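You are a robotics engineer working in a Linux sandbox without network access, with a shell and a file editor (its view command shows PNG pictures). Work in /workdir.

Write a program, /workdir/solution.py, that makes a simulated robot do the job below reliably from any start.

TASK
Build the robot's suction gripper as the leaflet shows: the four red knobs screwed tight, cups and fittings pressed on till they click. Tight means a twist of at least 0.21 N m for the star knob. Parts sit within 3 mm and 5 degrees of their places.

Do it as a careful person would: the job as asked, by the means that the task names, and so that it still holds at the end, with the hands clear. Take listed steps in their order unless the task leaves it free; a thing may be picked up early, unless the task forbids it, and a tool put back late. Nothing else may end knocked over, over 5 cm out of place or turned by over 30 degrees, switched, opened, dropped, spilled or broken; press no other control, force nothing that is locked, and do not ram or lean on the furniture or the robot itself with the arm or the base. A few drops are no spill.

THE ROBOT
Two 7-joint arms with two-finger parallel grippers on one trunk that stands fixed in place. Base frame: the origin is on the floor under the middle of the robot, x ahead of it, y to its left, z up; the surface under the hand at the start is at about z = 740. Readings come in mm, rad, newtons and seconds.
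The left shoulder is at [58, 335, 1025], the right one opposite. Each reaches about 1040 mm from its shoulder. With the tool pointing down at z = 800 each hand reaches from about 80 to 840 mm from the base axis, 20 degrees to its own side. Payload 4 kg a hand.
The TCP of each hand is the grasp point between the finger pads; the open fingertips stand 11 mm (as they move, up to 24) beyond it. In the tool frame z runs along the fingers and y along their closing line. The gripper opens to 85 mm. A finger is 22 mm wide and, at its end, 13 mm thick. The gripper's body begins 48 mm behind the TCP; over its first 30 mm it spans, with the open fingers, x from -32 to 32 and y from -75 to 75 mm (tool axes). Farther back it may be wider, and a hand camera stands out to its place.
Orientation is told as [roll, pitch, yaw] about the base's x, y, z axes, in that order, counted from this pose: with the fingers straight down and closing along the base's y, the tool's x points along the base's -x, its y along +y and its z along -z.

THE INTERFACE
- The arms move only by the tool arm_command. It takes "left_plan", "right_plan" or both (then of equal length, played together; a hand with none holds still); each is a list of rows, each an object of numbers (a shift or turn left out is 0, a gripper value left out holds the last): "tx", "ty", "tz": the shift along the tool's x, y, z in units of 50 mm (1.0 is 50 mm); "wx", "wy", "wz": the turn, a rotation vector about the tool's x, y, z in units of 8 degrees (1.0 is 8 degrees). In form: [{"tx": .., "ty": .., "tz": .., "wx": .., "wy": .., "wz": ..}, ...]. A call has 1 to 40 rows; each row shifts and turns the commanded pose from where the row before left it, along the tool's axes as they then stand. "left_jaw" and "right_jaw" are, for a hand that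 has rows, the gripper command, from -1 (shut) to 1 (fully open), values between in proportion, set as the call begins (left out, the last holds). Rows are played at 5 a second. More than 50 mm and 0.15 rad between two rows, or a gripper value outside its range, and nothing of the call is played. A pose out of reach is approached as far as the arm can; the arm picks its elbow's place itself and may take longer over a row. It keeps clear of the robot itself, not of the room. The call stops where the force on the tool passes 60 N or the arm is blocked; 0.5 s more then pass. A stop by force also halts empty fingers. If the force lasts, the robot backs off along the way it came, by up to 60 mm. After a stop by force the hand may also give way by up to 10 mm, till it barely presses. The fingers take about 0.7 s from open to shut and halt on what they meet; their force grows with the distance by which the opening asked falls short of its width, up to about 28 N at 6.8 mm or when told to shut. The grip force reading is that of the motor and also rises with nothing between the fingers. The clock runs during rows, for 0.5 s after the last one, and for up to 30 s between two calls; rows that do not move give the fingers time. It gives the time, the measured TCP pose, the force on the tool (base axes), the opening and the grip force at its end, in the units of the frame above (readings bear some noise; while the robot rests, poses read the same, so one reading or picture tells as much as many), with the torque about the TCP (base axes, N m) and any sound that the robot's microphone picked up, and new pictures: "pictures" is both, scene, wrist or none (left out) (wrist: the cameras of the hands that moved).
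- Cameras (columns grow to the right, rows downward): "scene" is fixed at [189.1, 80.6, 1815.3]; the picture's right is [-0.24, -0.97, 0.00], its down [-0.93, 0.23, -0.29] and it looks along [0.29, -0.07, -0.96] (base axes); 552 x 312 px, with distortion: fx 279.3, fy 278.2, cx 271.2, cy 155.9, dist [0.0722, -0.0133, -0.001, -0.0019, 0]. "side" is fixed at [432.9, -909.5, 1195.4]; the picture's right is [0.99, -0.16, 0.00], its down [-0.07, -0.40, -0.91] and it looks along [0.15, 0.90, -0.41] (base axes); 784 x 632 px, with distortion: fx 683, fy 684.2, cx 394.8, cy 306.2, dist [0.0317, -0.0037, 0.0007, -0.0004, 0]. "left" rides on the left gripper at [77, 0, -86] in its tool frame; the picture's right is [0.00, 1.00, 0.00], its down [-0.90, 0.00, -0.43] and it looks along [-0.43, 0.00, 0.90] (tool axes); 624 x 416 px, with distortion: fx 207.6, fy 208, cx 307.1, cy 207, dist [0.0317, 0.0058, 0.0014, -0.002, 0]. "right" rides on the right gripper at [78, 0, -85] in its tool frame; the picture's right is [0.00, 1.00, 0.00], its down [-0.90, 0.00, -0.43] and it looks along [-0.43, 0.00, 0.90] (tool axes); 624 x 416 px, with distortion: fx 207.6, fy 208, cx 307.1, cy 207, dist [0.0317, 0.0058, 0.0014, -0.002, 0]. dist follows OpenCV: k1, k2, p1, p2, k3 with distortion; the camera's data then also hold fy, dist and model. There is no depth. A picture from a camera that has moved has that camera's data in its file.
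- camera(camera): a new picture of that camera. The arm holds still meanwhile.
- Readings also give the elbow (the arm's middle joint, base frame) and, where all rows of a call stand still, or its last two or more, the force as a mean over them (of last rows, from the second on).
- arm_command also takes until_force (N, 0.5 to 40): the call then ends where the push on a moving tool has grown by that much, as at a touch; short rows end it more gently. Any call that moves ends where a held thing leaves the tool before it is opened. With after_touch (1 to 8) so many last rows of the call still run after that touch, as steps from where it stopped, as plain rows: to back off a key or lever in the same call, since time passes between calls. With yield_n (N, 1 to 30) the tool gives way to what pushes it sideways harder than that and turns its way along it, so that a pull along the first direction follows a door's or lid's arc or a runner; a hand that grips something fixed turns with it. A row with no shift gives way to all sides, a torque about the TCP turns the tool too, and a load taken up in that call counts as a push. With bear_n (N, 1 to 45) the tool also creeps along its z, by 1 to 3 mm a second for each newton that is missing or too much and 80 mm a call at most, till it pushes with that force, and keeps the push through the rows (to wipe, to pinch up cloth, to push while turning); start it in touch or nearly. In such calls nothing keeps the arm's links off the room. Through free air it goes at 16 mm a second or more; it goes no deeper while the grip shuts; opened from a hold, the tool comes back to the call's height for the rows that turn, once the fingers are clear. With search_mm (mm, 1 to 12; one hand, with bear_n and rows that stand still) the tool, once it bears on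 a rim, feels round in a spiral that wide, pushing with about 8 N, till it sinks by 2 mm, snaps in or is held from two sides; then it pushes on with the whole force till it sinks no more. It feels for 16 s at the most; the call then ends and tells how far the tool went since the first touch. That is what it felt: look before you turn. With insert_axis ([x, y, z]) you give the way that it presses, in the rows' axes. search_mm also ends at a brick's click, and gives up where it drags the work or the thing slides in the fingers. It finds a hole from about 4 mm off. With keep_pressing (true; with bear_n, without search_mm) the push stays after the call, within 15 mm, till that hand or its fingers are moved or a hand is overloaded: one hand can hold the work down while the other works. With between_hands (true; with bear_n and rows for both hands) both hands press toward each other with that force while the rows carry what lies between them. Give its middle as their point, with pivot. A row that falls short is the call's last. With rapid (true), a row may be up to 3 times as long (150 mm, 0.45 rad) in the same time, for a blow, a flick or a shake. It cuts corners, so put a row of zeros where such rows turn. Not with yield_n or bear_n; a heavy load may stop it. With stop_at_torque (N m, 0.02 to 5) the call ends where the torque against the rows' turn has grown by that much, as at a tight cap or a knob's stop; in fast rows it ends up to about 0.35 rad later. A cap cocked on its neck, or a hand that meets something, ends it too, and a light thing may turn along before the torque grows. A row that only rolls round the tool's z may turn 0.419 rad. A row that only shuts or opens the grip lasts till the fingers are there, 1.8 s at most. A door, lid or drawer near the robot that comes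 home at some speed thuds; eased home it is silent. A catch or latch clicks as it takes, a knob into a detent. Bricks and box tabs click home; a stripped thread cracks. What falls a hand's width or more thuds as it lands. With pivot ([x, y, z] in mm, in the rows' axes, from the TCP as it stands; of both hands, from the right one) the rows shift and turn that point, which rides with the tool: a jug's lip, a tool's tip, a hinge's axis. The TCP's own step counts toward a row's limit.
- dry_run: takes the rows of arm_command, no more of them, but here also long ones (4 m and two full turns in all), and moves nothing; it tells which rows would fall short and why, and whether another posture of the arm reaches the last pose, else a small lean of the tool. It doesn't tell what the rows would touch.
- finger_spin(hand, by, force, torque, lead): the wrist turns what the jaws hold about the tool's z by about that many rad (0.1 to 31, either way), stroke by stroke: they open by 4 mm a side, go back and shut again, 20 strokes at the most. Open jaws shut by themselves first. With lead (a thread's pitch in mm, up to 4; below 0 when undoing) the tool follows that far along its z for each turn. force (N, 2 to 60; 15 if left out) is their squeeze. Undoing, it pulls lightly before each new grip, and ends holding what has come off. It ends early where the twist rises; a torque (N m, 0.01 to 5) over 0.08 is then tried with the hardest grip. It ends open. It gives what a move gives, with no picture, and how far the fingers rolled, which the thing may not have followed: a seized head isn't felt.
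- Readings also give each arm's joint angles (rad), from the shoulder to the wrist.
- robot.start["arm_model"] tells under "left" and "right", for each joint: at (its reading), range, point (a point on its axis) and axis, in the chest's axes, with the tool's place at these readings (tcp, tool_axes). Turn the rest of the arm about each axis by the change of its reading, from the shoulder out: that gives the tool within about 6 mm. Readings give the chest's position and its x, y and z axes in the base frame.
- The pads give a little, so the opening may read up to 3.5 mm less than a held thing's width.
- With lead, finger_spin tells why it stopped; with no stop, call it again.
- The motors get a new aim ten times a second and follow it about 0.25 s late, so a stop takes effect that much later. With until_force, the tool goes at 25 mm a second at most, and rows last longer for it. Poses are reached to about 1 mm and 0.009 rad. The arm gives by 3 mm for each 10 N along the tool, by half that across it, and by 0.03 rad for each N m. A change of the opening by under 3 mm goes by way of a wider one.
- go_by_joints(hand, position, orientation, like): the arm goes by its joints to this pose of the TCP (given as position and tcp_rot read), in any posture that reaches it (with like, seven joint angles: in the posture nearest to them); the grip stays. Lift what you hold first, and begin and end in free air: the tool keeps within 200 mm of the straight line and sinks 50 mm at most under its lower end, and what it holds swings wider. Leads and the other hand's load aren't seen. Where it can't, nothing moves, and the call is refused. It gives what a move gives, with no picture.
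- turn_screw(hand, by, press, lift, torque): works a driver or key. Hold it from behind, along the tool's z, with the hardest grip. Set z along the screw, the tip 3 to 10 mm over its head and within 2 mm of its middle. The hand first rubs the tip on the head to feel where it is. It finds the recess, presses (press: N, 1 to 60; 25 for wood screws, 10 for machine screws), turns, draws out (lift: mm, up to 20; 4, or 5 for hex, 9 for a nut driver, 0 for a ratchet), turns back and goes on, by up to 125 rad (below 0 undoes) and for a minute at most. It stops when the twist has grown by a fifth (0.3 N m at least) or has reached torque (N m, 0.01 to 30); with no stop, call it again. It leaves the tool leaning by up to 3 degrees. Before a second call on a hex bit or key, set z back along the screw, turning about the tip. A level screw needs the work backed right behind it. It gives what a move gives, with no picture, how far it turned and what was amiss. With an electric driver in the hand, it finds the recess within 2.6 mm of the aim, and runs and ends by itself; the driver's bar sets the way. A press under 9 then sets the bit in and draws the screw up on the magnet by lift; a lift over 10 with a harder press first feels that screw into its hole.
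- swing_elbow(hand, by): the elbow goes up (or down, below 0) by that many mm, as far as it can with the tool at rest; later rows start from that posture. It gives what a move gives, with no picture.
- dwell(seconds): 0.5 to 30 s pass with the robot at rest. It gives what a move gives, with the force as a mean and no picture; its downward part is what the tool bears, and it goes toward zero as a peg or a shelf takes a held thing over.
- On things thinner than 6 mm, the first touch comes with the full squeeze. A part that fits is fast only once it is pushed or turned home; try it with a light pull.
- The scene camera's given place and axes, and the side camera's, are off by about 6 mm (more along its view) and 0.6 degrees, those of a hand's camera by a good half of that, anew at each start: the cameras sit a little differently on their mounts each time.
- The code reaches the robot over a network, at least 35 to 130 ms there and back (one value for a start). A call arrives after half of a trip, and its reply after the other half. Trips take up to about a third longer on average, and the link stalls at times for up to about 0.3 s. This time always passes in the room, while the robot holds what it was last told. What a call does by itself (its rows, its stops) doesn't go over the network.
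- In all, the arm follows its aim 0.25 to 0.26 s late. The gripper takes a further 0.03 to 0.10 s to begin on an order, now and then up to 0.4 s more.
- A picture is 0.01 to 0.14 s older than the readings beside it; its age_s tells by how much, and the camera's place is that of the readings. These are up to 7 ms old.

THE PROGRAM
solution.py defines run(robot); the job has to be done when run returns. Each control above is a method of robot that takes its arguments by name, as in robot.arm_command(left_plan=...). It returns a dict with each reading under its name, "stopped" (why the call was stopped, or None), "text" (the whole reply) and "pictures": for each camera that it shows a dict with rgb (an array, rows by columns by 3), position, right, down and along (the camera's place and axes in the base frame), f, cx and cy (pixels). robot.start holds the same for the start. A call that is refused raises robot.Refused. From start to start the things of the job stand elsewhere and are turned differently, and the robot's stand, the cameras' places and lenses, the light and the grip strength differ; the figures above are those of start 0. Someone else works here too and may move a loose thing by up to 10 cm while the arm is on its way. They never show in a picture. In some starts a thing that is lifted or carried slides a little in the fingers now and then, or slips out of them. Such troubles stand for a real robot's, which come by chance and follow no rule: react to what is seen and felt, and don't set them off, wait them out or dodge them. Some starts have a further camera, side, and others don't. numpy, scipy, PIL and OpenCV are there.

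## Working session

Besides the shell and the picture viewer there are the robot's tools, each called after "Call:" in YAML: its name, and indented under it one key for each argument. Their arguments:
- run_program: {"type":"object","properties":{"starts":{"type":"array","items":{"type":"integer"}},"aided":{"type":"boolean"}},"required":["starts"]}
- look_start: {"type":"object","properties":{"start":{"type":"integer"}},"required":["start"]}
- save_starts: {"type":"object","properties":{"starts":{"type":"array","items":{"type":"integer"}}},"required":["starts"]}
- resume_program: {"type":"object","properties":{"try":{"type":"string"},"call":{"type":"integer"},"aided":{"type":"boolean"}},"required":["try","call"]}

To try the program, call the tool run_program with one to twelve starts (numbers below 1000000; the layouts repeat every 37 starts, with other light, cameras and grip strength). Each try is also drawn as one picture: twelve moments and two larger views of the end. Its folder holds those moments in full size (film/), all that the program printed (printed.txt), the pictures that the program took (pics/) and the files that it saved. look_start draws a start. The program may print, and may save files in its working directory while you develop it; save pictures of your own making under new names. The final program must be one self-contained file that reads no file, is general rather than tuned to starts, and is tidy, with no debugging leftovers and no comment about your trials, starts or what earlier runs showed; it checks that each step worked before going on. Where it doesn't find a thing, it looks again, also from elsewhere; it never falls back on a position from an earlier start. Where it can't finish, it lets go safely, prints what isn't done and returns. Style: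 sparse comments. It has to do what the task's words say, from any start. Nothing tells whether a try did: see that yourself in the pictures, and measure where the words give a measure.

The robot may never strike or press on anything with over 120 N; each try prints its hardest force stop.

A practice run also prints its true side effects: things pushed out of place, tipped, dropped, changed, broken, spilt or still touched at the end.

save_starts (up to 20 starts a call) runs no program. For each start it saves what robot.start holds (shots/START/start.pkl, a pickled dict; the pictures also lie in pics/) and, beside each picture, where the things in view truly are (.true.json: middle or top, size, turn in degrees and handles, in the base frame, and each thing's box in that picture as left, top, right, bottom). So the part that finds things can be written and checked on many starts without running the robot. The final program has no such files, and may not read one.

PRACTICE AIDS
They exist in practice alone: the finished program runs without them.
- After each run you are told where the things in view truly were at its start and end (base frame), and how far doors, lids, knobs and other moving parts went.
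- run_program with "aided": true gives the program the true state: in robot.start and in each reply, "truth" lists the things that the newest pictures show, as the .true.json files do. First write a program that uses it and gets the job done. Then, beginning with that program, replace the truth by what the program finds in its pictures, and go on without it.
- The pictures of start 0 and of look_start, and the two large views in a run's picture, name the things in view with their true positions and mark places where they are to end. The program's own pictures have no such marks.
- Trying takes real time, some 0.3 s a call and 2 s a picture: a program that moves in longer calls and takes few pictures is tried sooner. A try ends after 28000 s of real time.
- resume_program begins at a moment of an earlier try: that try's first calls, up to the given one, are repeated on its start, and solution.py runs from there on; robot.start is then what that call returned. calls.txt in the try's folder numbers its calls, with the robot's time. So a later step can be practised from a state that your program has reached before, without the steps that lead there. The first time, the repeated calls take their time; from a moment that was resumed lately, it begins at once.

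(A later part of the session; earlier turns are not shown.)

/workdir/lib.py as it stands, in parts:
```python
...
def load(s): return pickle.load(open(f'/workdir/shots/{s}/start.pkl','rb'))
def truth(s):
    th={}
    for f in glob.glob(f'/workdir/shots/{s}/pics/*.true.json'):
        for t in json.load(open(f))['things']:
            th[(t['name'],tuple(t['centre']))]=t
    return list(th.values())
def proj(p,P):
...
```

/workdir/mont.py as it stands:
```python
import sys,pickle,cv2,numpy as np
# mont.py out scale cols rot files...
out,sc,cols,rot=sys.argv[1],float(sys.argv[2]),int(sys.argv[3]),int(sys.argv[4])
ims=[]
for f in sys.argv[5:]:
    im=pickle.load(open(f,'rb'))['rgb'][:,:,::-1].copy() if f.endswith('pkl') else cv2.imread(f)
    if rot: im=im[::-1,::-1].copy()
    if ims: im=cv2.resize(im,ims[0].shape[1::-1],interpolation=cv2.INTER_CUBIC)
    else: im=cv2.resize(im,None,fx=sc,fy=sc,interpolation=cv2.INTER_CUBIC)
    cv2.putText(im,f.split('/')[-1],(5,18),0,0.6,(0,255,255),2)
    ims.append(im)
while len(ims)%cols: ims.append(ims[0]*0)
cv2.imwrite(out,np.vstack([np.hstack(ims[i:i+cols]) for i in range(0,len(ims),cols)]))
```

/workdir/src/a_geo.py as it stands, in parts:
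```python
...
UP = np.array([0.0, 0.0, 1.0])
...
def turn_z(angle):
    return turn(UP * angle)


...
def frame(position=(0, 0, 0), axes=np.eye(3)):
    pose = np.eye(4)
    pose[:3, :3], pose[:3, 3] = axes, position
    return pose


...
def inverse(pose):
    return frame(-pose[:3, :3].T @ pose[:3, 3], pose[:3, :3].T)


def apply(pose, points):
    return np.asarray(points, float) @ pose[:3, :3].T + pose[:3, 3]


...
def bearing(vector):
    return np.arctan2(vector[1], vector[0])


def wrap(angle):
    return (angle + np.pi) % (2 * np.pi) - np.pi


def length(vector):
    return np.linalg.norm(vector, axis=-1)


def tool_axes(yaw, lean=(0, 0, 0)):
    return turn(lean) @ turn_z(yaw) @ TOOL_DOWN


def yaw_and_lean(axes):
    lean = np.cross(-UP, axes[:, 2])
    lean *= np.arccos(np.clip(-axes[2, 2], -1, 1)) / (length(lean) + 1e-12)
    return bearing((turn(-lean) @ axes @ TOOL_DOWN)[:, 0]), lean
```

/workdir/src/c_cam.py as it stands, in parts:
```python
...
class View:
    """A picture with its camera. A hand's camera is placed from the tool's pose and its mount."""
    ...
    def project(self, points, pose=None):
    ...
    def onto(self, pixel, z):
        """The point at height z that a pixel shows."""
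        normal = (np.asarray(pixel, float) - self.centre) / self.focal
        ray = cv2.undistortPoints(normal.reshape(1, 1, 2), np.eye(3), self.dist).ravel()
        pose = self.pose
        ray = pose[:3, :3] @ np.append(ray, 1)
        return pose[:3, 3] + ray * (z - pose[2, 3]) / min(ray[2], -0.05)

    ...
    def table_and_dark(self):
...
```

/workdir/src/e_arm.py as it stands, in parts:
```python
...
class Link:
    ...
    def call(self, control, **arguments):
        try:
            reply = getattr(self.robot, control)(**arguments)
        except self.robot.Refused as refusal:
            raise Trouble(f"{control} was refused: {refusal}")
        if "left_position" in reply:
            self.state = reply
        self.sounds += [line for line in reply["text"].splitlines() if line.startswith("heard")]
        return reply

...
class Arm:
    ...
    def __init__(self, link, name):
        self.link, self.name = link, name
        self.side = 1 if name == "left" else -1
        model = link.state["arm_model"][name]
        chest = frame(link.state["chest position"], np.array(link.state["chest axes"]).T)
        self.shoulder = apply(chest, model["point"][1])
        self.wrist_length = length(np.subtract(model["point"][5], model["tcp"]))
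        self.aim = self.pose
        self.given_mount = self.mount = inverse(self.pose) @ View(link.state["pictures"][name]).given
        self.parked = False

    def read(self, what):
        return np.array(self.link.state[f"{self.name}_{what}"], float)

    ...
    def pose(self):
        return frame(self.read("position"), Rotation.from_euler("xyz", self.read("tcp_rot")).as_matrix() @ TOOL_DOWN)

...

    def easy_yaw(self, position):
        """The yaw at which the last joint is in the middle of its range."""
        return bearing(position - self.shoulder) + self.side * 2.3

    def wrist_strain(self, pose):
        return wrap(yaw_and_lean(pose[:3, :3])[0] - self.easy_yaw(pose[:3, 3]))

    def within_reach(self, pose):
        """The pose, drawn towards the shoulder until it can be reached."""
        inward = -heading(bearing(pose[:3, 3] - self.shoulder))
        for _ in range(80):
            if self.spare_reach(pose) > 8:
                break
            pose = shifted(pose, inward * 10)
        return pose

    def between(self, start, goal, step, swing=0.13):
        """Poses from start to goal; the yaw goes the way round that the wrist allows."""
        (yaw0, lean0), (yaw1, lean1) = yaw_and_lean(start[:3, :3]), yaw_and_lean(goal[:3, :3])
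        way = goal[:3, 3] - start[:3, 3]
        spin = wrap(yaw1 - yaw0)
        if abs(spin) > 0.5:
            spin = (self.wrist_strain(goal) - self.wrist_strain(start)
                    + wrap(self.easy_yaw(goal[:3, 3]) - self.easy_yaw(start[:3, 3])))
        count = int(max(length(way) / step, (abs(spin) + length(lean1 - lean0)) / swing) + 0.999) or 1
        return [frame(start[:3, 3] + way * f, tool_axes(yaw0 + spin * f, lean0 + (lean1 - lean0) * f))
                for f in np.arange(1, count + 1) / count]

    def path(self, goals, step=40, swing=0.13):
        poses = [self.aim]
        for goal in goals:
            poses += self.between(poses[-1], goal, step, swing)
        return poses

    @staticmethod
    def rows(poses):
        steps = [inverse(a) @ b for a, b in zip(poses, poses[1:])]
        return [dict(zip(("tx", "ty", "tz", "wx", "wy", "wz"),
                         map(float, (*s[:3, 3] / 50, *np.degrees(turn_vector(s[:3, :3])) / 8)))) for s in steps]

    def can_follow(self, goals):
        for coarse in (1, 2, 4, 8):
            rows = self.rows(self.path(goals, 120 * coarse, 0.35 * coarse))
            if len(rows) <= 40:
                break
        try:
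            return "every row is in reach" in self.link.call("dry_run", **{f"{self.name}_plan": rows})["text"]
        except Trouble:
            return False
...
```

```bash
cd /workdir; for s in 1 33 16; do echo == $s; grep -v "n2 " runs/016_start$s/log.txt | sed -e 's/F\[[^]]*\] Tz[^ ]* //' | cut -c1-200 | head -24; done
```

```text
== 1
5.9 arm_co r n16 {} p[365.6, -521.4, 1062.3] r[0.0, 0.007, -1.861] w85.3 j[0.1, 0.1, 0.8, 1.7, -0.1, 1.4, 2.0] v0
8.3 arm_co l n4 {'left_jaw': 1.0} p[407.0, 393.6, 937.8] r[0.003, 0.0, 0.115] w85.0 j[0.4, 0.3, 0.7, 2.0, -0.2, 1.0, -2.8] v0
13.2 arm_co l n12 {'left_jaw': 1.0} p[406.0, 419.6, 891.4] r[-0.002, 0.0, 1.598] w85.0 j[0.5, 1.5, 2.2, 2.1, -1.2, 2.0, -3.1] v1
    | left hand out of reach, approached as far as the arm can: row 12 (row 12: joint 6, 7 at its end (1 is at the shoulder); short by 3.0 mm and 0.07 rad)
15.8 arm_co l n13 {'left_jaw': 1.0} p[404.9, 419.0, 891.5] r[-0.002, 0.0, 1.607] w85.0 j[0.5, 1.5, 2.2, 2.1, -1.2, 2.0, -3.1] v2
    | left hand out of reach, approached as far as the arm can: row 1 (row 1: joint 6, 7 at its end (1 is at the shoulder); short by 5.0 mm and 0.122 rad)
17.6 arm_co l n25 {'left_jaw': 1.0} p[404.5, 420.1, 891.4] r[-0.002, 0.0, 1.607] w85.0 j[0.5, 1.5, 2.2, 2.1, -1.2, 2.0, -3.1] v3
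    | left hand out of reach, approached as far as the arm can: row 1 (row 1: joint 6, 7 at its end (1 is at the shoulder); short by 3.0 mm and 0.122 rad)
19.4 arm_co l n7 {'left_jaw': 1.0} p[403.5, 420.5, 892.9] r[-0.009, 0.004, 1.614] w85.0 j[0.5, 1.5, 2.2, 2.1, -1.2, 2.0, -3.1] v4
    | left hand out of reach, approached as far as the arm can: row 1 (row 1: joint 6, 7 at its end (1 is at the shoulder); short by 16.0 mm and 0.122 rad)
22.9 arm_co l n28 {} p[400.7, 422.4, 930.5] r[-0.009, 0.004, 1.613] w85.0 j[0.5, 1.4, 2.2, 2.0, -1.1, 2.1, -3.1] v5
    | left hand out of reach, approached as far as the arm can: row 2 (row 2: joint 6, 7 at its end (1 is at the shoulder); short by 37.0 mm and 0.0 rad)
24.7 arm_co l n27 {} p[399.8, 422.9, 942.4] r[-0.015, 0.002, 1.608] w85.0 j[0.5, 1.4, 2.2, 2.0, -1.1, 2.1, -3.1] v6
    | left hand out of reach, approached as far as the arm can: row 1 (row 1: joint 6, 7 at its end (1 is at the shoulder); short by 25.0 mm and 0.0 rad)
26.5 arm_co l n28 {} p[396.4, 423.6, 962.6] r[-0.017, 0.002, 1.599] w85.0 j[0.5, 1.3, 2.3, 2.0, -1.0, 2.0, -3.1] v7
    | left hand out of reach, approached as far as the arm can: row 1 (row 1: joint 6, 7 at its end (1 is at the shoulder); short by 11.0 mm and 0.0 rad)
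28.4 arm_co l n5 {} p[395.3, 424.4, 972.6] r[-0.017, 0.002, 1.599] w85.0 j[0.5, 1.3, 2.3, 2.0, -1.0, 2.1, -3.1] v8
    | left hand out of reach, approached as far as the arm can: row 1 (row 1: joint 6, 7 at its end (1 is at the shoulder); short by 28.0 mm and 0.0 rad)
30.2 arm_co l n9 {} p[394.8, 425.3, 983.8] r[-0.015, 0.002, 1.599] w85.0 j[0.5, 1.3, 2.3, 1.9, -1.0, 2.1, -3.1] v9
    | left hand out of reach, approached as far as the arm can: row 1 (row 1: joint 6, 7 at its end (1 is at the shoulder); short by 24.0 mm and 0.0 rad)
32.0 arm_co l n13 {} p[393.0, 426.8, 992.6] r[-0.028, 0.007, 1.59] w85.0 j[0.5, 1.2, 2.3, 1.9, -1.0, 2.1, -3.1] v10
    | left hand out of reach, approached as far as the arm can: row 1 (row 1: joint 6, 7 at its end (1 is at the shoulder); short by 20.0 mm and 0.0 rad)
== 33
6.2 arm_co l n16 {} p[363.9, 521.1, 1060.9] r[-0.002, 0.002, 1.857] w85.3 j[0.1, 0.1, 0.7, 1.7, -0.1, 1.3, 2.0] v0
9.8 arm_co r n6 {'right_jaw': 1.0} p[529.2, -463.6, 941.3] r[-0.002, -0.003, -0.215] w85.3 j[-0.2, 0.5, 0.2, 1.5, -0.1, 1.1, -3.0] v0
14.3 arm_co r n12 {'right_jaw': 1.0} p[529.9, -480.0, 906.3] r[0.0, -0.004, -1.243] w85.3 j[0.3, 1.4, 2.1, 1.6, -1.4, 2.0, -3.1] v1
    | right hand out of reach, approached as far as the arm can: row 9 (row 9: joint 6, 7 at its end (1 is at the shoulder); short by 5.0 mm and 0.14 rad)
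16.1 arm_co r n17 {'right_jaw': 1.0} p[527.6, -480.7, 906.4] r[0.005, 0.002, -1.251] w85.3 j[0.3, 1.4, 2.0, 1.6, -1.4, 2.0, -3.1] v2
    | right hand out of reach, approached as far as the arm can: row 1 (row 1: joint 6, 7 at its end (1 is at the shoulder); short by 3.0 mm and 0.122 rad)
17.9 arm_co r n29 {'right_jaw': 1.0} p[527.1, -481.1, 905.9] r[0.003, 0.0, -1.258] w85.3 j[0.3, 1.4, 2.1, 1.6, -1.4, 2.0, -3.1] v3
    | right hand out of reach, approached as far as the arm can: row 1 (row 1: joint 6, 7 at its end (1 is at the shoulder); short by 2.0 mm and 0.122 rad)
19.7 arm_co r n11 {'right_jaw': 1.0} p[526.2, -480.5, 906.1] r[0.003, 0.0, -1.258] w85.3 j[0.3, 1.4, 2.1, 1.6, -1.4, 2.0, -3.1] v4
    | right hand out of reach, approached as far as the arm can: row 1 (row 1: joint 6, 7 at its end (1 is at the shoulder); short by 9.0 mm and 0.122 rad)
23.2 arm_co r n13 {} p[524.4, -481.4, 939.3] r[0.014, -0.003, -1.253] w85.3 j[0.3, 1.4, 2.1, 1.6, -1.4, 2.1, -3.1] v5
    | right hand out of reach, approached as far as the arm can: row 2 (row 2: joint 6, 7 at its end (1 is at the shoulder); short by 34.0 mm and 0.0 rad)
25.0 arm_co r n12 {} p[521.9, -482.3, 960.6] r[0.014, -0.002, -1.245] w85.3 j[0.3, 1.3, 2.1, 1.5, -1.3, 2.1, -3.1] v6
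    | right hand out of reach, approached as far as the arm can: row 1 (row 1: joint 6, 7 at its end (1 is at the shoulder); short by 12.0 mm and 0.0 rad)
26.8 arm_co r n14 {} p[520.2, -482.9, 980.1] r[0.019, -0.01, -1.234] w85.3 j[0.3, 1.3, 2.1, 1.5, -1.3, 2.1, -3.1] v7
    | right hand out of reach, approached as far as the arm can: row 1 (row 1: joint 6, 7 at its end (1 is at the shoulder); short by 20.0 mm and 0.0 rad)
28.6 arm_co r n35 {} p[518.7, -482.8, 988.8] r[0.019, -0.01, -1.236] w85.3 j[0.3, 1.2, 2.1, 1.5, -1.3, 2.1, -3.1] v8
    | right hand out of reach, approached as far as the arm can: row 1 (row 1: joint 6, 7 at its end (1 is at the shoulder); short by 21.0 mm and 0.0 rad)
30.5 arm_co r n18 {} p[516.9, -483.7, 1005.8] r[0.026, -0.014, -1.227] w85.3 j[0.3, 1.2, 2.1, 1.5, -1.2, 2.0, -3.1] v9
    | right hand out of reach, approached as far as the arm can: row 1 (row 1: joint 6, 7 at its end (1 is at the shoulder); short by 9.0 mm and 0.0 rad)
32.3 arm_co r n17 {} p[515.1, -484.5, 1016.2] r[0.026, -0.014, -1.218] w85.3 j[0.3, 1.2, 2.1, 1.5, -1.2, 2.1, -3.1] v10
    | right hand out of reach, approached as far as the arm can: row 1 (row 1: joint 6, 7 at its end (1 is at the shoulder); short by 24.0 mm and 0.0 rad)
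== 16
6.3 arm_co r n16 {} p[356.6, -519.8, 1058.9] r[0.002, 0.003, -1.855] w85.0 j[-1.4, 0.2, -1.1, 1.7, 0.2, 1.4, 1.6] v0
9.4 arm_co l n7 {'left_jaw': 1.0} p[583.6, -88.6, 938.7] r[-0.002, 0.004, -0.728] w85.1 j[0.6, 1.1, -0.5, 0.5, 0.4, 1.6, 3.1] v0
13.5 arm_co l n12 {'left_jaw': 1.0} p[613.9, -81.2, 888.9] r[0.0, 0.001, 0.818] w85.1 j[0.6, 1.1, -0.3, 0.5, 0.2, 1.5, 1.6] v1
17.7 arm_co l n13 {'left_jaw': 1.0} p[585.7, -89.9, 938.9] r[0.004, -0.003, 2.416] w85.1 j[0.7, 1.0, -0.1, 0.5, 0.0, 1.6, 0.0] v2
21.7 arm_co l n12 {'left_jaw': 1.0} p[580.9, -116.0, 887.6] r[-0.002, -0.002, -2.314] w85.1 j[0.7, 1.1, 0.2, 0.6, -0.2, 1.5, -1.5] v3
27.1 arm_co l n19 {'left_jaw': 1.0} p[553.6, -94.9, 989.3] r[0.0, -0.004, 1.616] w85.1 j[0.7, 0.9, -0.2, 0.6, 0.2, 1.7, 0.8] v4
32.4 arm_co l n18 {} p[361.8, 520.7, 1059.7] r[0.0, 0.007, 1.845] w85.1 j[-0.4, 0.1, 0.1, 1.7, -0.0, 1.3, 1.9] v5
33.2 arm_co r n1 {} p[356.7, -518.7, 1038.8] r[-0.002, 0.001, -1.85] w85.0 j[-1.4, 0.3, -1.1, 1.7, 0.2, 1.3, 1.6] v5
37.4 arm_co r n18 {'right_jaw': 1.0} p[600.6, -108.2, 938.9] r[0.0, -0.002, 0.451] w85.0 j[-0.1, 1.0, -1.2, 1.1, 0.9, 1.5, 2.7] v5
41.4 arm_co r n12 {'right_jaw': 1.0} p[616.9, -126.7, 888.5] r[-0.002, 0.002, -1.105] w85.0 j[-0.0, 1.0, -0.9, 1.1, 0.7, 1.3, 1.3] v6
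45.7 arm_co r n13 {'right_jaw': 1.0} p[611.4, -103.2, 937.8] r[-0.004, 0.003, -2.703] w85.0 j[0.1, 0.8, -0.6, 1.1, 0.4, 1.4, -0.2] v7
49.8 arm_co r n12 {'right_jaw': 1.0} p[594.0, -83.4, 887.9] r[-0.002, 0.002, 2.028] w85.0 j[0.3, 0.8, -0.2, 1.2, 0.2, 1.2, -1.6] v8
55.3 arm_co r n19 {'right_jaw': 1.0} p[617.7, -71.8, 988.6] r[0.002, 0.004, -1.904] w85.0 j[0.2, 0.9, -0.7, 0.8, 0.5, 1.6, 0.6] v9
61.4 arm_co r n5 {} p[671.1, -166.5, 1038.5] r[-0.002, 0.001, -1.569] w85.0 j[0.1, 0.9, -0.7, 0.5, 0.6, 1.8, 1.1] v10
64.4 arm_co r n7 {} p[690.0, -372.2, 1037.1] r[-0.002, 0.003, -1.569] w85.0 j[-0.2, 0.9, -0.7, 0.5, 0.6, 1.8, 1.5] v11
67.2 arm_co r n6 {} p[652.1, -565.2, 1037.4] r[0.0, 0.005, -1.569] w85.0 j[-0.5, 1.0, -0.7, 0.5, 0.6, 1.8, 1.8] v12
70.7 arm_co r n9 {} p[354.9, -519.3, 1056.6] r[0.002, -0.002, -1.854] w85.0 j[-1.4, 0.2, -1.0, 1.7, 0.2, 1.3, 1.7] v13
75.3 arm_co l n16 {} p[602.5, 10.7, 1040.8] r[0.002, 0.004, 1.571] w85.1 j[0.5, 0.9, -0.2, 0.5, 0.1, 1.7, 1.0] v13
78.9 arm_co l n6 {} p[679.4, 172.9, 1038.5] r[0.0, 0.002, 1.569] w85.1 j[0.2, 0.9, -0.2, 0.5, 0.1, 1.8, 1.3] v14
81.9 arm_co l n7 {} p[691.2, 380.0, 1041.5] r[-0.002, 0.002, 1.567] w85.1 j[-0.1, 0.9, -0.2, 0.5, 0.1, 1.8, 1.6] v15
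```

```bash
cd /workdir; python3 - <<'EOF'
import re
s=open('src/e_arm.py').read()
a=s.index('    def easy_yaw'); b=s.index('    def within_reach')
s=s[:a]+'''    def easy_yaw(self, position):
        """The yaw at which the last joint is in the middle of its range."""
        return bearing(position - self.shoulder) + self.side * 3.0

    def twist(self, pose):
        return wrap(yaw_and_lean(pose[:3, :3])[0] - self.easy_yaw(pose[:3, 3]))

'''+s[b:]
a=s.index('    def between'); b=s.index('    @staticmethod')
s=s[:a]+'''    def path(self, goals, step=40, swing=0.13):
        """Poses from the present aim through the goals; the yaw goes the way round that the wrist allows."""
        poses = [self.aim]
        joint = -self.side * self.read("joint angles")[6]
        twist = joint + wrap(self.twist(self.aim) - joint)
        for goal in goals:
            start = poses[-1]
            (yaw0, lean0), (yaw1, lean1) = yaw_and_lean(start[:3, :3]), yaw_and_lean(goal[:3, :3])
            way = goal[:3, 3] - start[:3, 3]
            drift = wrap(self.easy_yaw(goal[:3, 3]) - self.easy_yaw(start[:3, 3]))
            spin = wrap(yaw1 - yaw0)
            if abs(spin) > 0.3 or length(way) > 150:
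                spin = self.twist(goal) - twist + drift
            twist += spin - drift
            count = int(max(length(way) / step, (abs(spin) + length(lean1 - lean0)) / swing) + 0.999) or 1
            poses += [frame(start[:3, 3] + way * f, tool_axes(yaw0 + spin * f, lean0 + (lean1 - lean0) * f))
                      for f in np.arange(1, count + 1) / count]
        return poses

'''+s[b:]
open('src/e_arm.py','w').write(s)
EOF
cat > g3.py <<'EOF'
from lib import *
best={}
for s in range(37):
    p=load(s)['pictures']['side']
    for t in truth(s):
        c=np.array(t['centre']);uv=proj(p,c)
        if not(40<uv[0]<p['rgb'].shape[1]-40 and 40<uv[1]<p['rgb'].shape[0]-40): continue
        v=c-p['position'];d=np.linalg.norm(v)/p['f'];k=t['name']
        if ('boom' in k or 'ejector' in k): d*=1+3*abs(np.cos(np.arctan2(v[1],v[0])-np.radians(t['yaw'])))
        best.setdefault(k,[]).append((d,s,t))
rows=[[],[]]
for k,L in best.items():
  for j in range(2):
    d,s,t=sorted(L,key=lambda x:x[0])[j];p=load(s)['pictures']['side'];c=np.array(t['centre']);v=c-p['position']
    a=np.arctan2(v[1],v[0])-np.pi/2;W=62 if 'boom' in k else 36 if 'ejec' in k else 26
    if W>30: a=np.radians(t['yaw'])
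    A,Z=np.meshgrid(np.arange(-W,W,.2),np.arange(60,-12,-.2))
    uv=proj(p,np.stack([c[0]+A*np.cos(a),c[1]+A*np.sin(a),740+Z],-1)).astype(np.float32)
    im=cv2.remap(p['rgb'],uv[...,0],uv[...,1],cv2.INTER_CUBIC)[:,:,::-1].copy()
    im[::50,::4]=(0,0,255);im[::4,W*5%50::50]=(0,0,255)
    cv2.putText(im,'el%.0f'%np.degrees(np.arctan2(-v[2],np.hypot(*v[:2]))),(5,20),0,.6,(0,0,0),2);rows[j].append(im)
cv2.imwrite('v/a.png',np.vstack([np.hstack(r) for r in rows]))
EOF
python3 g3.py
```

```text
(no output)
```

View /workdir/v/a.png

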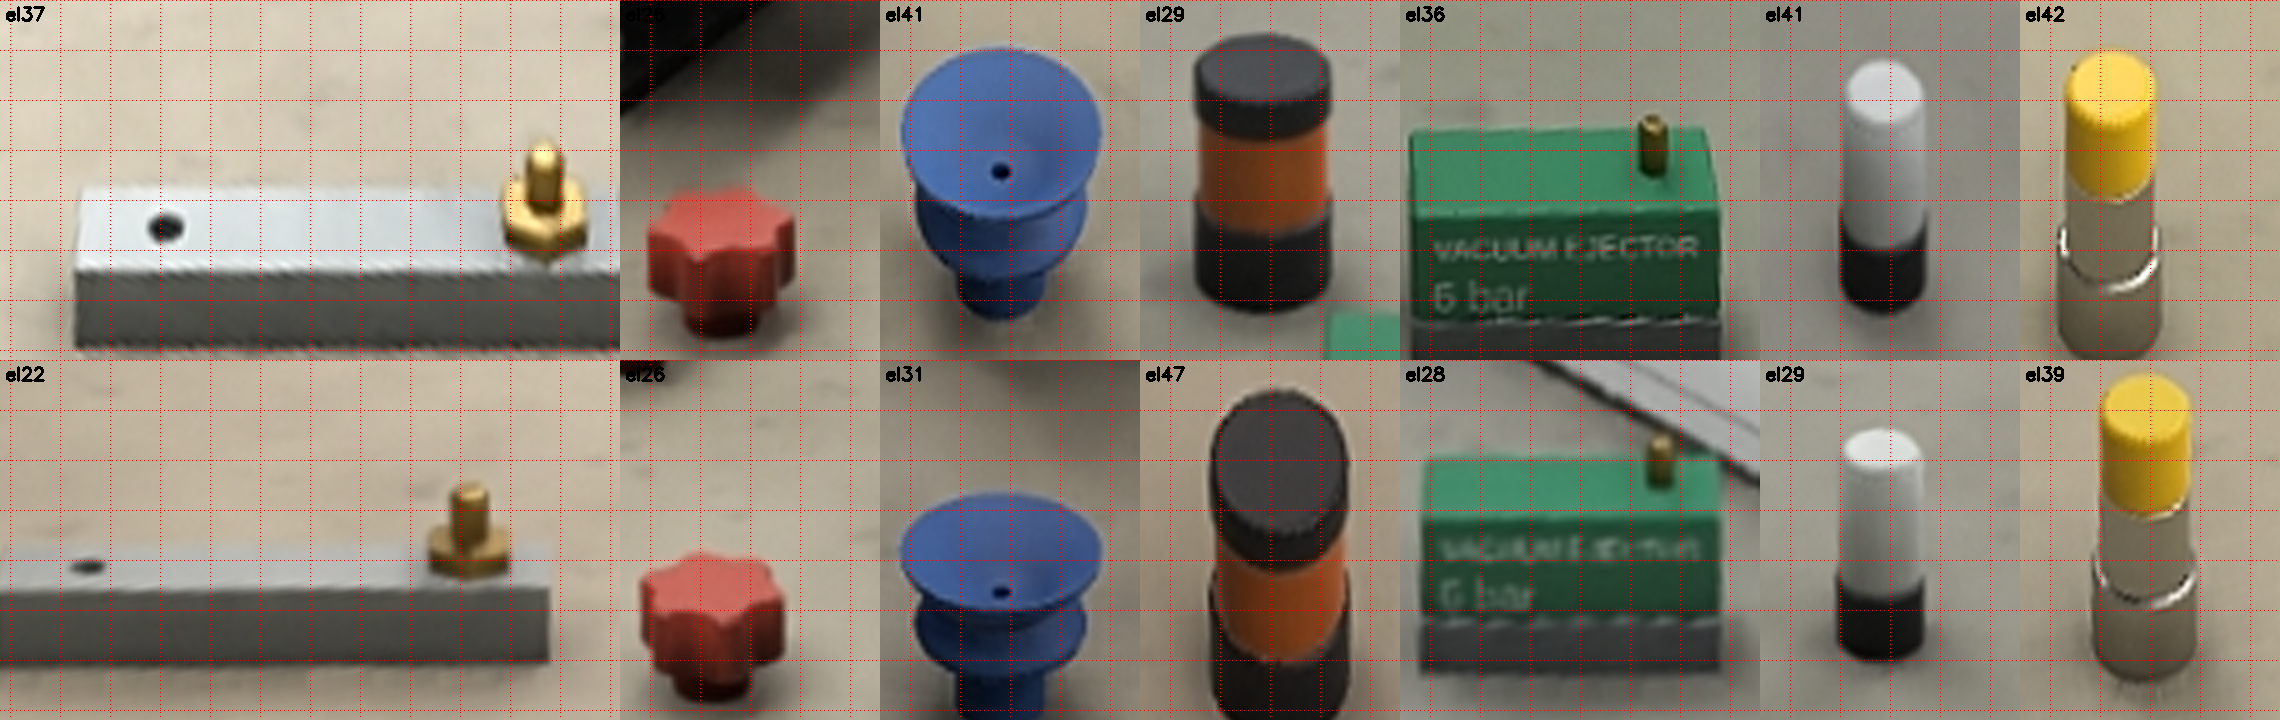

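```bash
cd /workdir/src; cat > b_parts.py <<'EOF'
# ---------------------------------------------------------------- shapes

class Solid:
    """An upright prism with rounded corners, between heights low and high of its frame."""

    def __init__(self, colour, low, high, half_x, half_y=None, corner=0.0, x=0.0, y=0.0, yaw=0.0, taper=1.0):
        if half_y is None:
            half_y = corner = half_x
        self.colour, self.corner = colour, corner * max(taper, 1)
        self.pose = frame((x, y, (low + high) / 2), turn_z(yaw))
        self.half = np.array([half_x * max(taper, 1), half_y * max(taper, 1), (high - low) / 2])
        angles = (np.arange(20) + 0.5) * np.pi / 10 if corner else (np.arange(4) + 0.5) * np.pi / 2
        ring = np.stack([np.cos(angles), np.sin(angles), 0 * angles], 1)
        ring = ring * corner + np.sign(ring) * [half_x - corner, half_y - corner, 0]
        self.corners = apply(self.pose, np.vstack([ring - UP * self.half[2], ring * taper + UP * self.half[2]]))

    def distance(self, points, place):
        pose = place @ self.pose
        q = abs((points - pose[:3, 3]) @ pose[:3, :3]) - self.half + [self.corner, self.corner, 0]
        x, y, z = q[..., 0], q[..., 1], q[..., 2]
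        flat = np.hypot(np.maximum(x, 0), np.maximum(y, 0)) + np.minimum(np.maximum(x, y), 0) - self.corner
        return np.hypot(np.maximum(flat, 0), np.maximum(z, 0)) + np.minimum(np.maximum(flat, z), 0)


SHAPES = {
    "boom": [Solid("grey", 0, 16, 55, 11), Solid("dark", 16, 16.1, 3.5, x=-37), Solid("dark", -0.1, 0, 3.5, x=-37),
             Solid("brass", 16, 21, 7.5, x=38), Solid("brass", 21, 31, 4, x=38)],
    "knob": [Solid("red", 0, 10, 7.5), Solid("red", 10, 20, 11.5)]
            + [Solid("red", 10, 20, 14, 4, 4, yaw=k * np.pi / 3) for k in range(3)],
    "cup": [Solid("blue", 0, 12, 9), Solid("blue", 12, 18, 10, taper=1.7), Solid("blue", 18, 22, 17, taper=0.8),
            Solid("blue", 22, 30, 13.6, taper=1.47)],
    "filter": [Solid("dark", 0, 14, 14), Solid("orange", 14, 35, 13), Solid("dark", 35, 42, 13.7)],
    "ejector": [Solid("dark", 0, 10, 30, 12), Solid("green", 10, 31, 30, 12), Solid("brass", 31, 41, 3, x=18)],
    "silencer": [Solid("dark", 0, 13, 9), Solid("white", 13, 38, 8)],
    "sensor": [Solid("steel", 0, 15, 10.5), Solid("steel", 15, 32, 9), Solid("yellow", 32, 47, 9)],
}

PLATE_HALF, PLATE_UNDER, PLATE_TOP = 95.0, 48.0, 60.0
EOF
cd ..; cat > tl.py <<'EOF'
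import pickle,glob,json,sys,time
import numpy as np,cv2
def mod(*files):
    g={}
    for f in files: exec(compile(open('/workdir/src/'+f).read(),f,'exec'),g)
    return g
from lib import truth,load
HUB=pickle.load(open('/workdir/hubs_true.pkl','rb'))
EOF
cat > c1.py <<'EOF'
from tl import *
globals().update(mod('a_geo.py','b_parts.py','c_cam.py'))
np.set_printoptions(suppress=True,precision=2,linewidth=200)
D={};tabs=[]
for s in range(37):
  d=load(s)
  for cam in('left','right'):
    v=View(d['pictures'][cam]);tab,_=v.table_and_dark();ref=np.median(v.rgb[tab>0],0);tabs.append(ref)
    n=(v.rgb+4.)/(ref+4)
    for t in truth(s):
        k=t['name'].split()[1];T=frame((*t['centre'][:2],740),turn_z(np.radians(t['yaw'])))
        c=v.project(T[:3,3]+UP*15)
        if not(30<c[0]<594 and 30<c[1]<225): continue
        if abs(apply(inverse(frame((*HUB[s][:2],740),turn_z(HUB[s][2]))),T[:3,3])[:2]).max()<150: continue
        pt={'boom':(0,0,16),'knob':(0,0,20),'cup':(0,0,28),'filter':(0,0,42),'ejector':(-5,0,31),'silencer':(0,0,36),'sensor':(0,0,45)}[k]
        c=v.project(apply(T,pt)).round().astype(int);w=n[c[1]-3:c[1]+4,c[0]-3:c[0]+4].reshape(-1,3)
        loc=n[c[1]-25:c[1]+26,c[0]-25:c[0]+26].reshape(-1,3);loc=np.median(loc,0)
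        dd=length(w-loc) if k!='boom' else w[:,2]/w[:,0]; w=w[np.argsort(-dd)[:12]];q=np.median(w,0)
        D.setdefault(k,[]).append([np.log(q[0]/q[1]),np.log(q[2]/q[1]),q.mean()/loc.mean()])
        D.setdefault('table',[]).append([np.log(loc[0]/loc[1]),np.log(loc[2]/loc[1]),loc.mean()])
for k,L in D.items():
    L=np.array(L);print(k,len(L),*[np.percentile(L[:,i],[2,15,50,85,98]) for i in range(3)])
print(np.percentile(tabs,[0,10,50,90,100],0))
EOF
python3 c1.py
```

```text
boom 127 [-0.09 -0.08 -0.08 -0.07 -0.07] [0.09 0.1  0.11 0.11 0.12] [1.12 1.18 1.25 1.33 1.38]
table 430 [nan nan nan nan nan] [nan nan nan nan nan] [nan nan nan nan nan]
cup 92 [-0.5  -0.44 -0.39 -0.37 -0.33] [0.52 0.54 0.56 0.6  0.63] [nan nan nan nan nan]
knob 96 [0.44 0.53 0.6  0.69 0.76] [-0.07 -0.02  0.    0.03  0.05] [0.7  0.74 0.8  0.84 0.93]
silencer 27 [-0.04 -0.04 -0.03 -0.03 -0.02] [0.06 0.07 0.08 0.09 0.1 ] [1.32 1.38 1.49 1.58 1.65]
sensor 34 [0.05 0.1  0.16 0.2  0.21] [-1.55 -1.32 -0.96 -0.73 -0.55] [nan nan nan nan nan]
filter 25 [-0.07 -0.06 -0.05 -0.03 -0.01] [0.06 0.09 0.11 0.13 0.14] [nan nan nan nan nan]
ejector 29 [-0.74 -0.71 -0.66 -0.6  -0.53] [-0.22 -0.2  -0.18 -0.15 -0.12] [0.67 0.76 0.82 0.91 0.99]
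[[135.  126.  109. ]
 [142.9 138.  119. ]
 [167.  158.  139. ]
 [194.  183.4 160.7]
 [220.  209.  187. ]]
numpy/_core/fromnumeric.py:3860: RuntimeWarning: Mean of empty slice.
  return _methods._mean(a, axis=axis, dtype=dtype,
numpy/_core/_methods.py:136: RuntimeWarning: invalid value encountered in divide
  ret = um.true_divide(
```

```bash
cd /workdir; cat >> tl.py <<'EOF'
class FakeArm:
    def __init__(s,d,mount=None): s.pose=d['tool'];s.opening=d['opening'];s.mount=d['mount'] if mount is None else mount;s.name=d['arm'];s.given_mount=d['given']
EOF
cat > c2.py <<'EOF'
from tl import *
globals().update(mod('a_geo.py','b_parts.py','c_cam.py'))
np.set_printoptions(suppress=True,precision=3,linewidth=200)
for r in ('016_start2','016_start16'):
  for f in sorted(glob.glob(f'runs/{r}/v0*.pkl')):
    d=pickle.load(open(f,'rb'));v=View(d['pic'],FakeArm(d))
    im=cv2.GaussianBlur(v.rgb,(0,0),1)+4.;val=im.mean(2);a=np.log(im[...,0]/im[...,1]);b=np.log(im[...,2]/im[...,1])
    m=(val>70)&(a>-.1);s=np.percentile((b-a)[m],25);m&=abs(b-a-s)<.04
    print(d['arm'][0],'%.3f %.3f %d'%(np.median(a[m]),np.median(b[m]),np.median(val[m])),end=' | ')
  print()
EOF
python3 c2.py; python3 mont.py v/a.png 0.6 6 0 $(ls runs/016_start16/pics/*left.png runs/016_start16/pics/*right.png | head -18)
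```

```text
l 0.080 -0.131 171 | l 0.080 -0.133 181 | l 0.081 -0.134 169 | l 0.081 -0.134 155 | l 0.079 -0.131 182 | r 0.078 -0.154 189 | r 0.079 -0.156 184 | r 0.078 -0.154 183 | r 0.080 -0.158 178 | r 0.078 -0.153 172 | r 0.079 -0.155 174 | r 0.078 -0.154 192 | r 0.078 -0.154 181 | l 0.079 -0.129 186 | l 0.080 -0.132 171 | l 0.079 -0.131 179 | 
l 0.092 -0.152 161 | l 0.093 -0.157 153 | l 0.094 -0.157 158 | l 0.093 -0.161 170 | l 0.093 -0.156 163 | r 0.066 -0.145 133 | r 0.067 -0.151 121 | r 0.066 -0.149 118 | r 0.068 -0.151 116 | r 0.066 -0.148 122 | r 0.068 -0.151 119 | r 0.067 -0.147 122 | r 0.065 -0.141 131 | l 0.093 -0.150 160 | l 0.092 -0.150 176 | l 0.092 -0.148 184 | 
```

View /workdir/v/a.png

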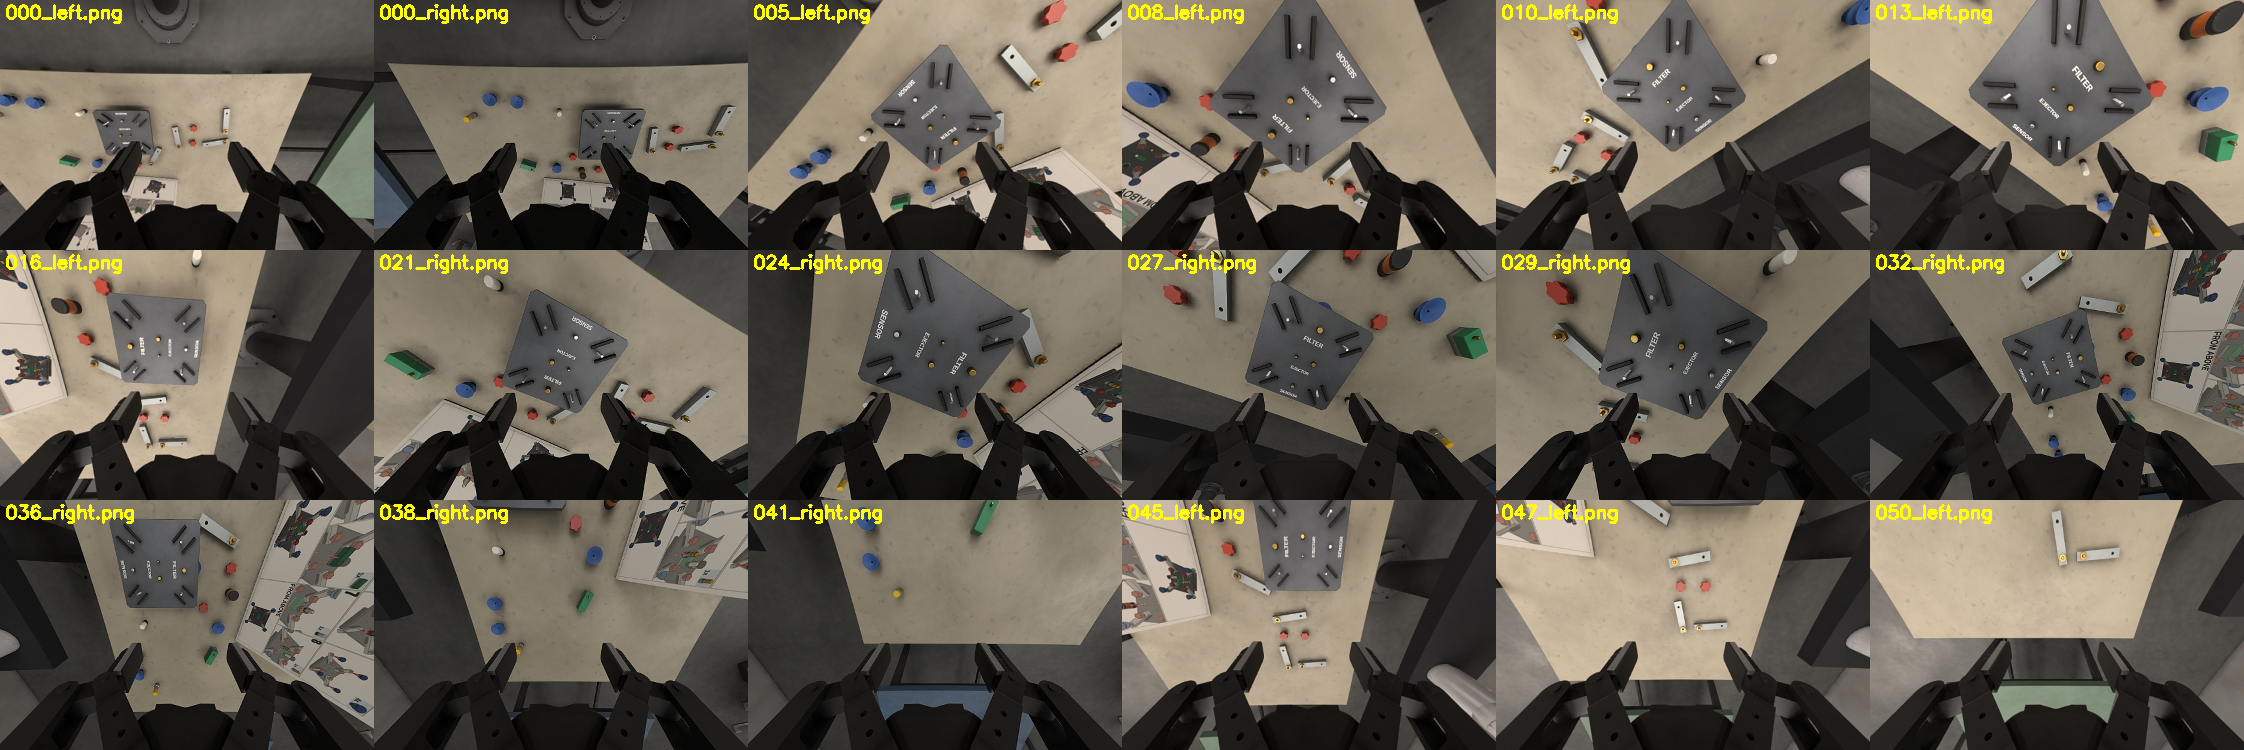

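```bash
cd /workdir; cat > c3.py <<'EOF'
from tl import *
globals().update(mod('a_geo.py','b_parts.py','c_cam.py'))
np.set_printoptions(suppress=True,precision=1,linewidth=200)
v=View(load(0)['pictures']['side'])
A=v.onto((690,433),740);B=v.onto((495,302),740);print(A,B,length(A-B))
e=(A-B)/length(A-B)
r=least_squares(lambda q:v.project(B+np.cross(UP,e)*q[0]+UP*q[1])-[585,130],[100,200]);print(r.x,r.fun,np.degrees(np.arctan2(*r.x)))
print('foot',v.onto((752,412),740)-A, v.onto((742,372),740)-A)
EOF
python3 c3.py
```

```text
[ 872.7 -312.   740. ] [760.9  82.1 740. ] 409.652153136841
[146.7 266.8] [-0.  0.] 28.79485414983404
foot [97.2 29.2  0. ] [145.  119.3   0. ]
```

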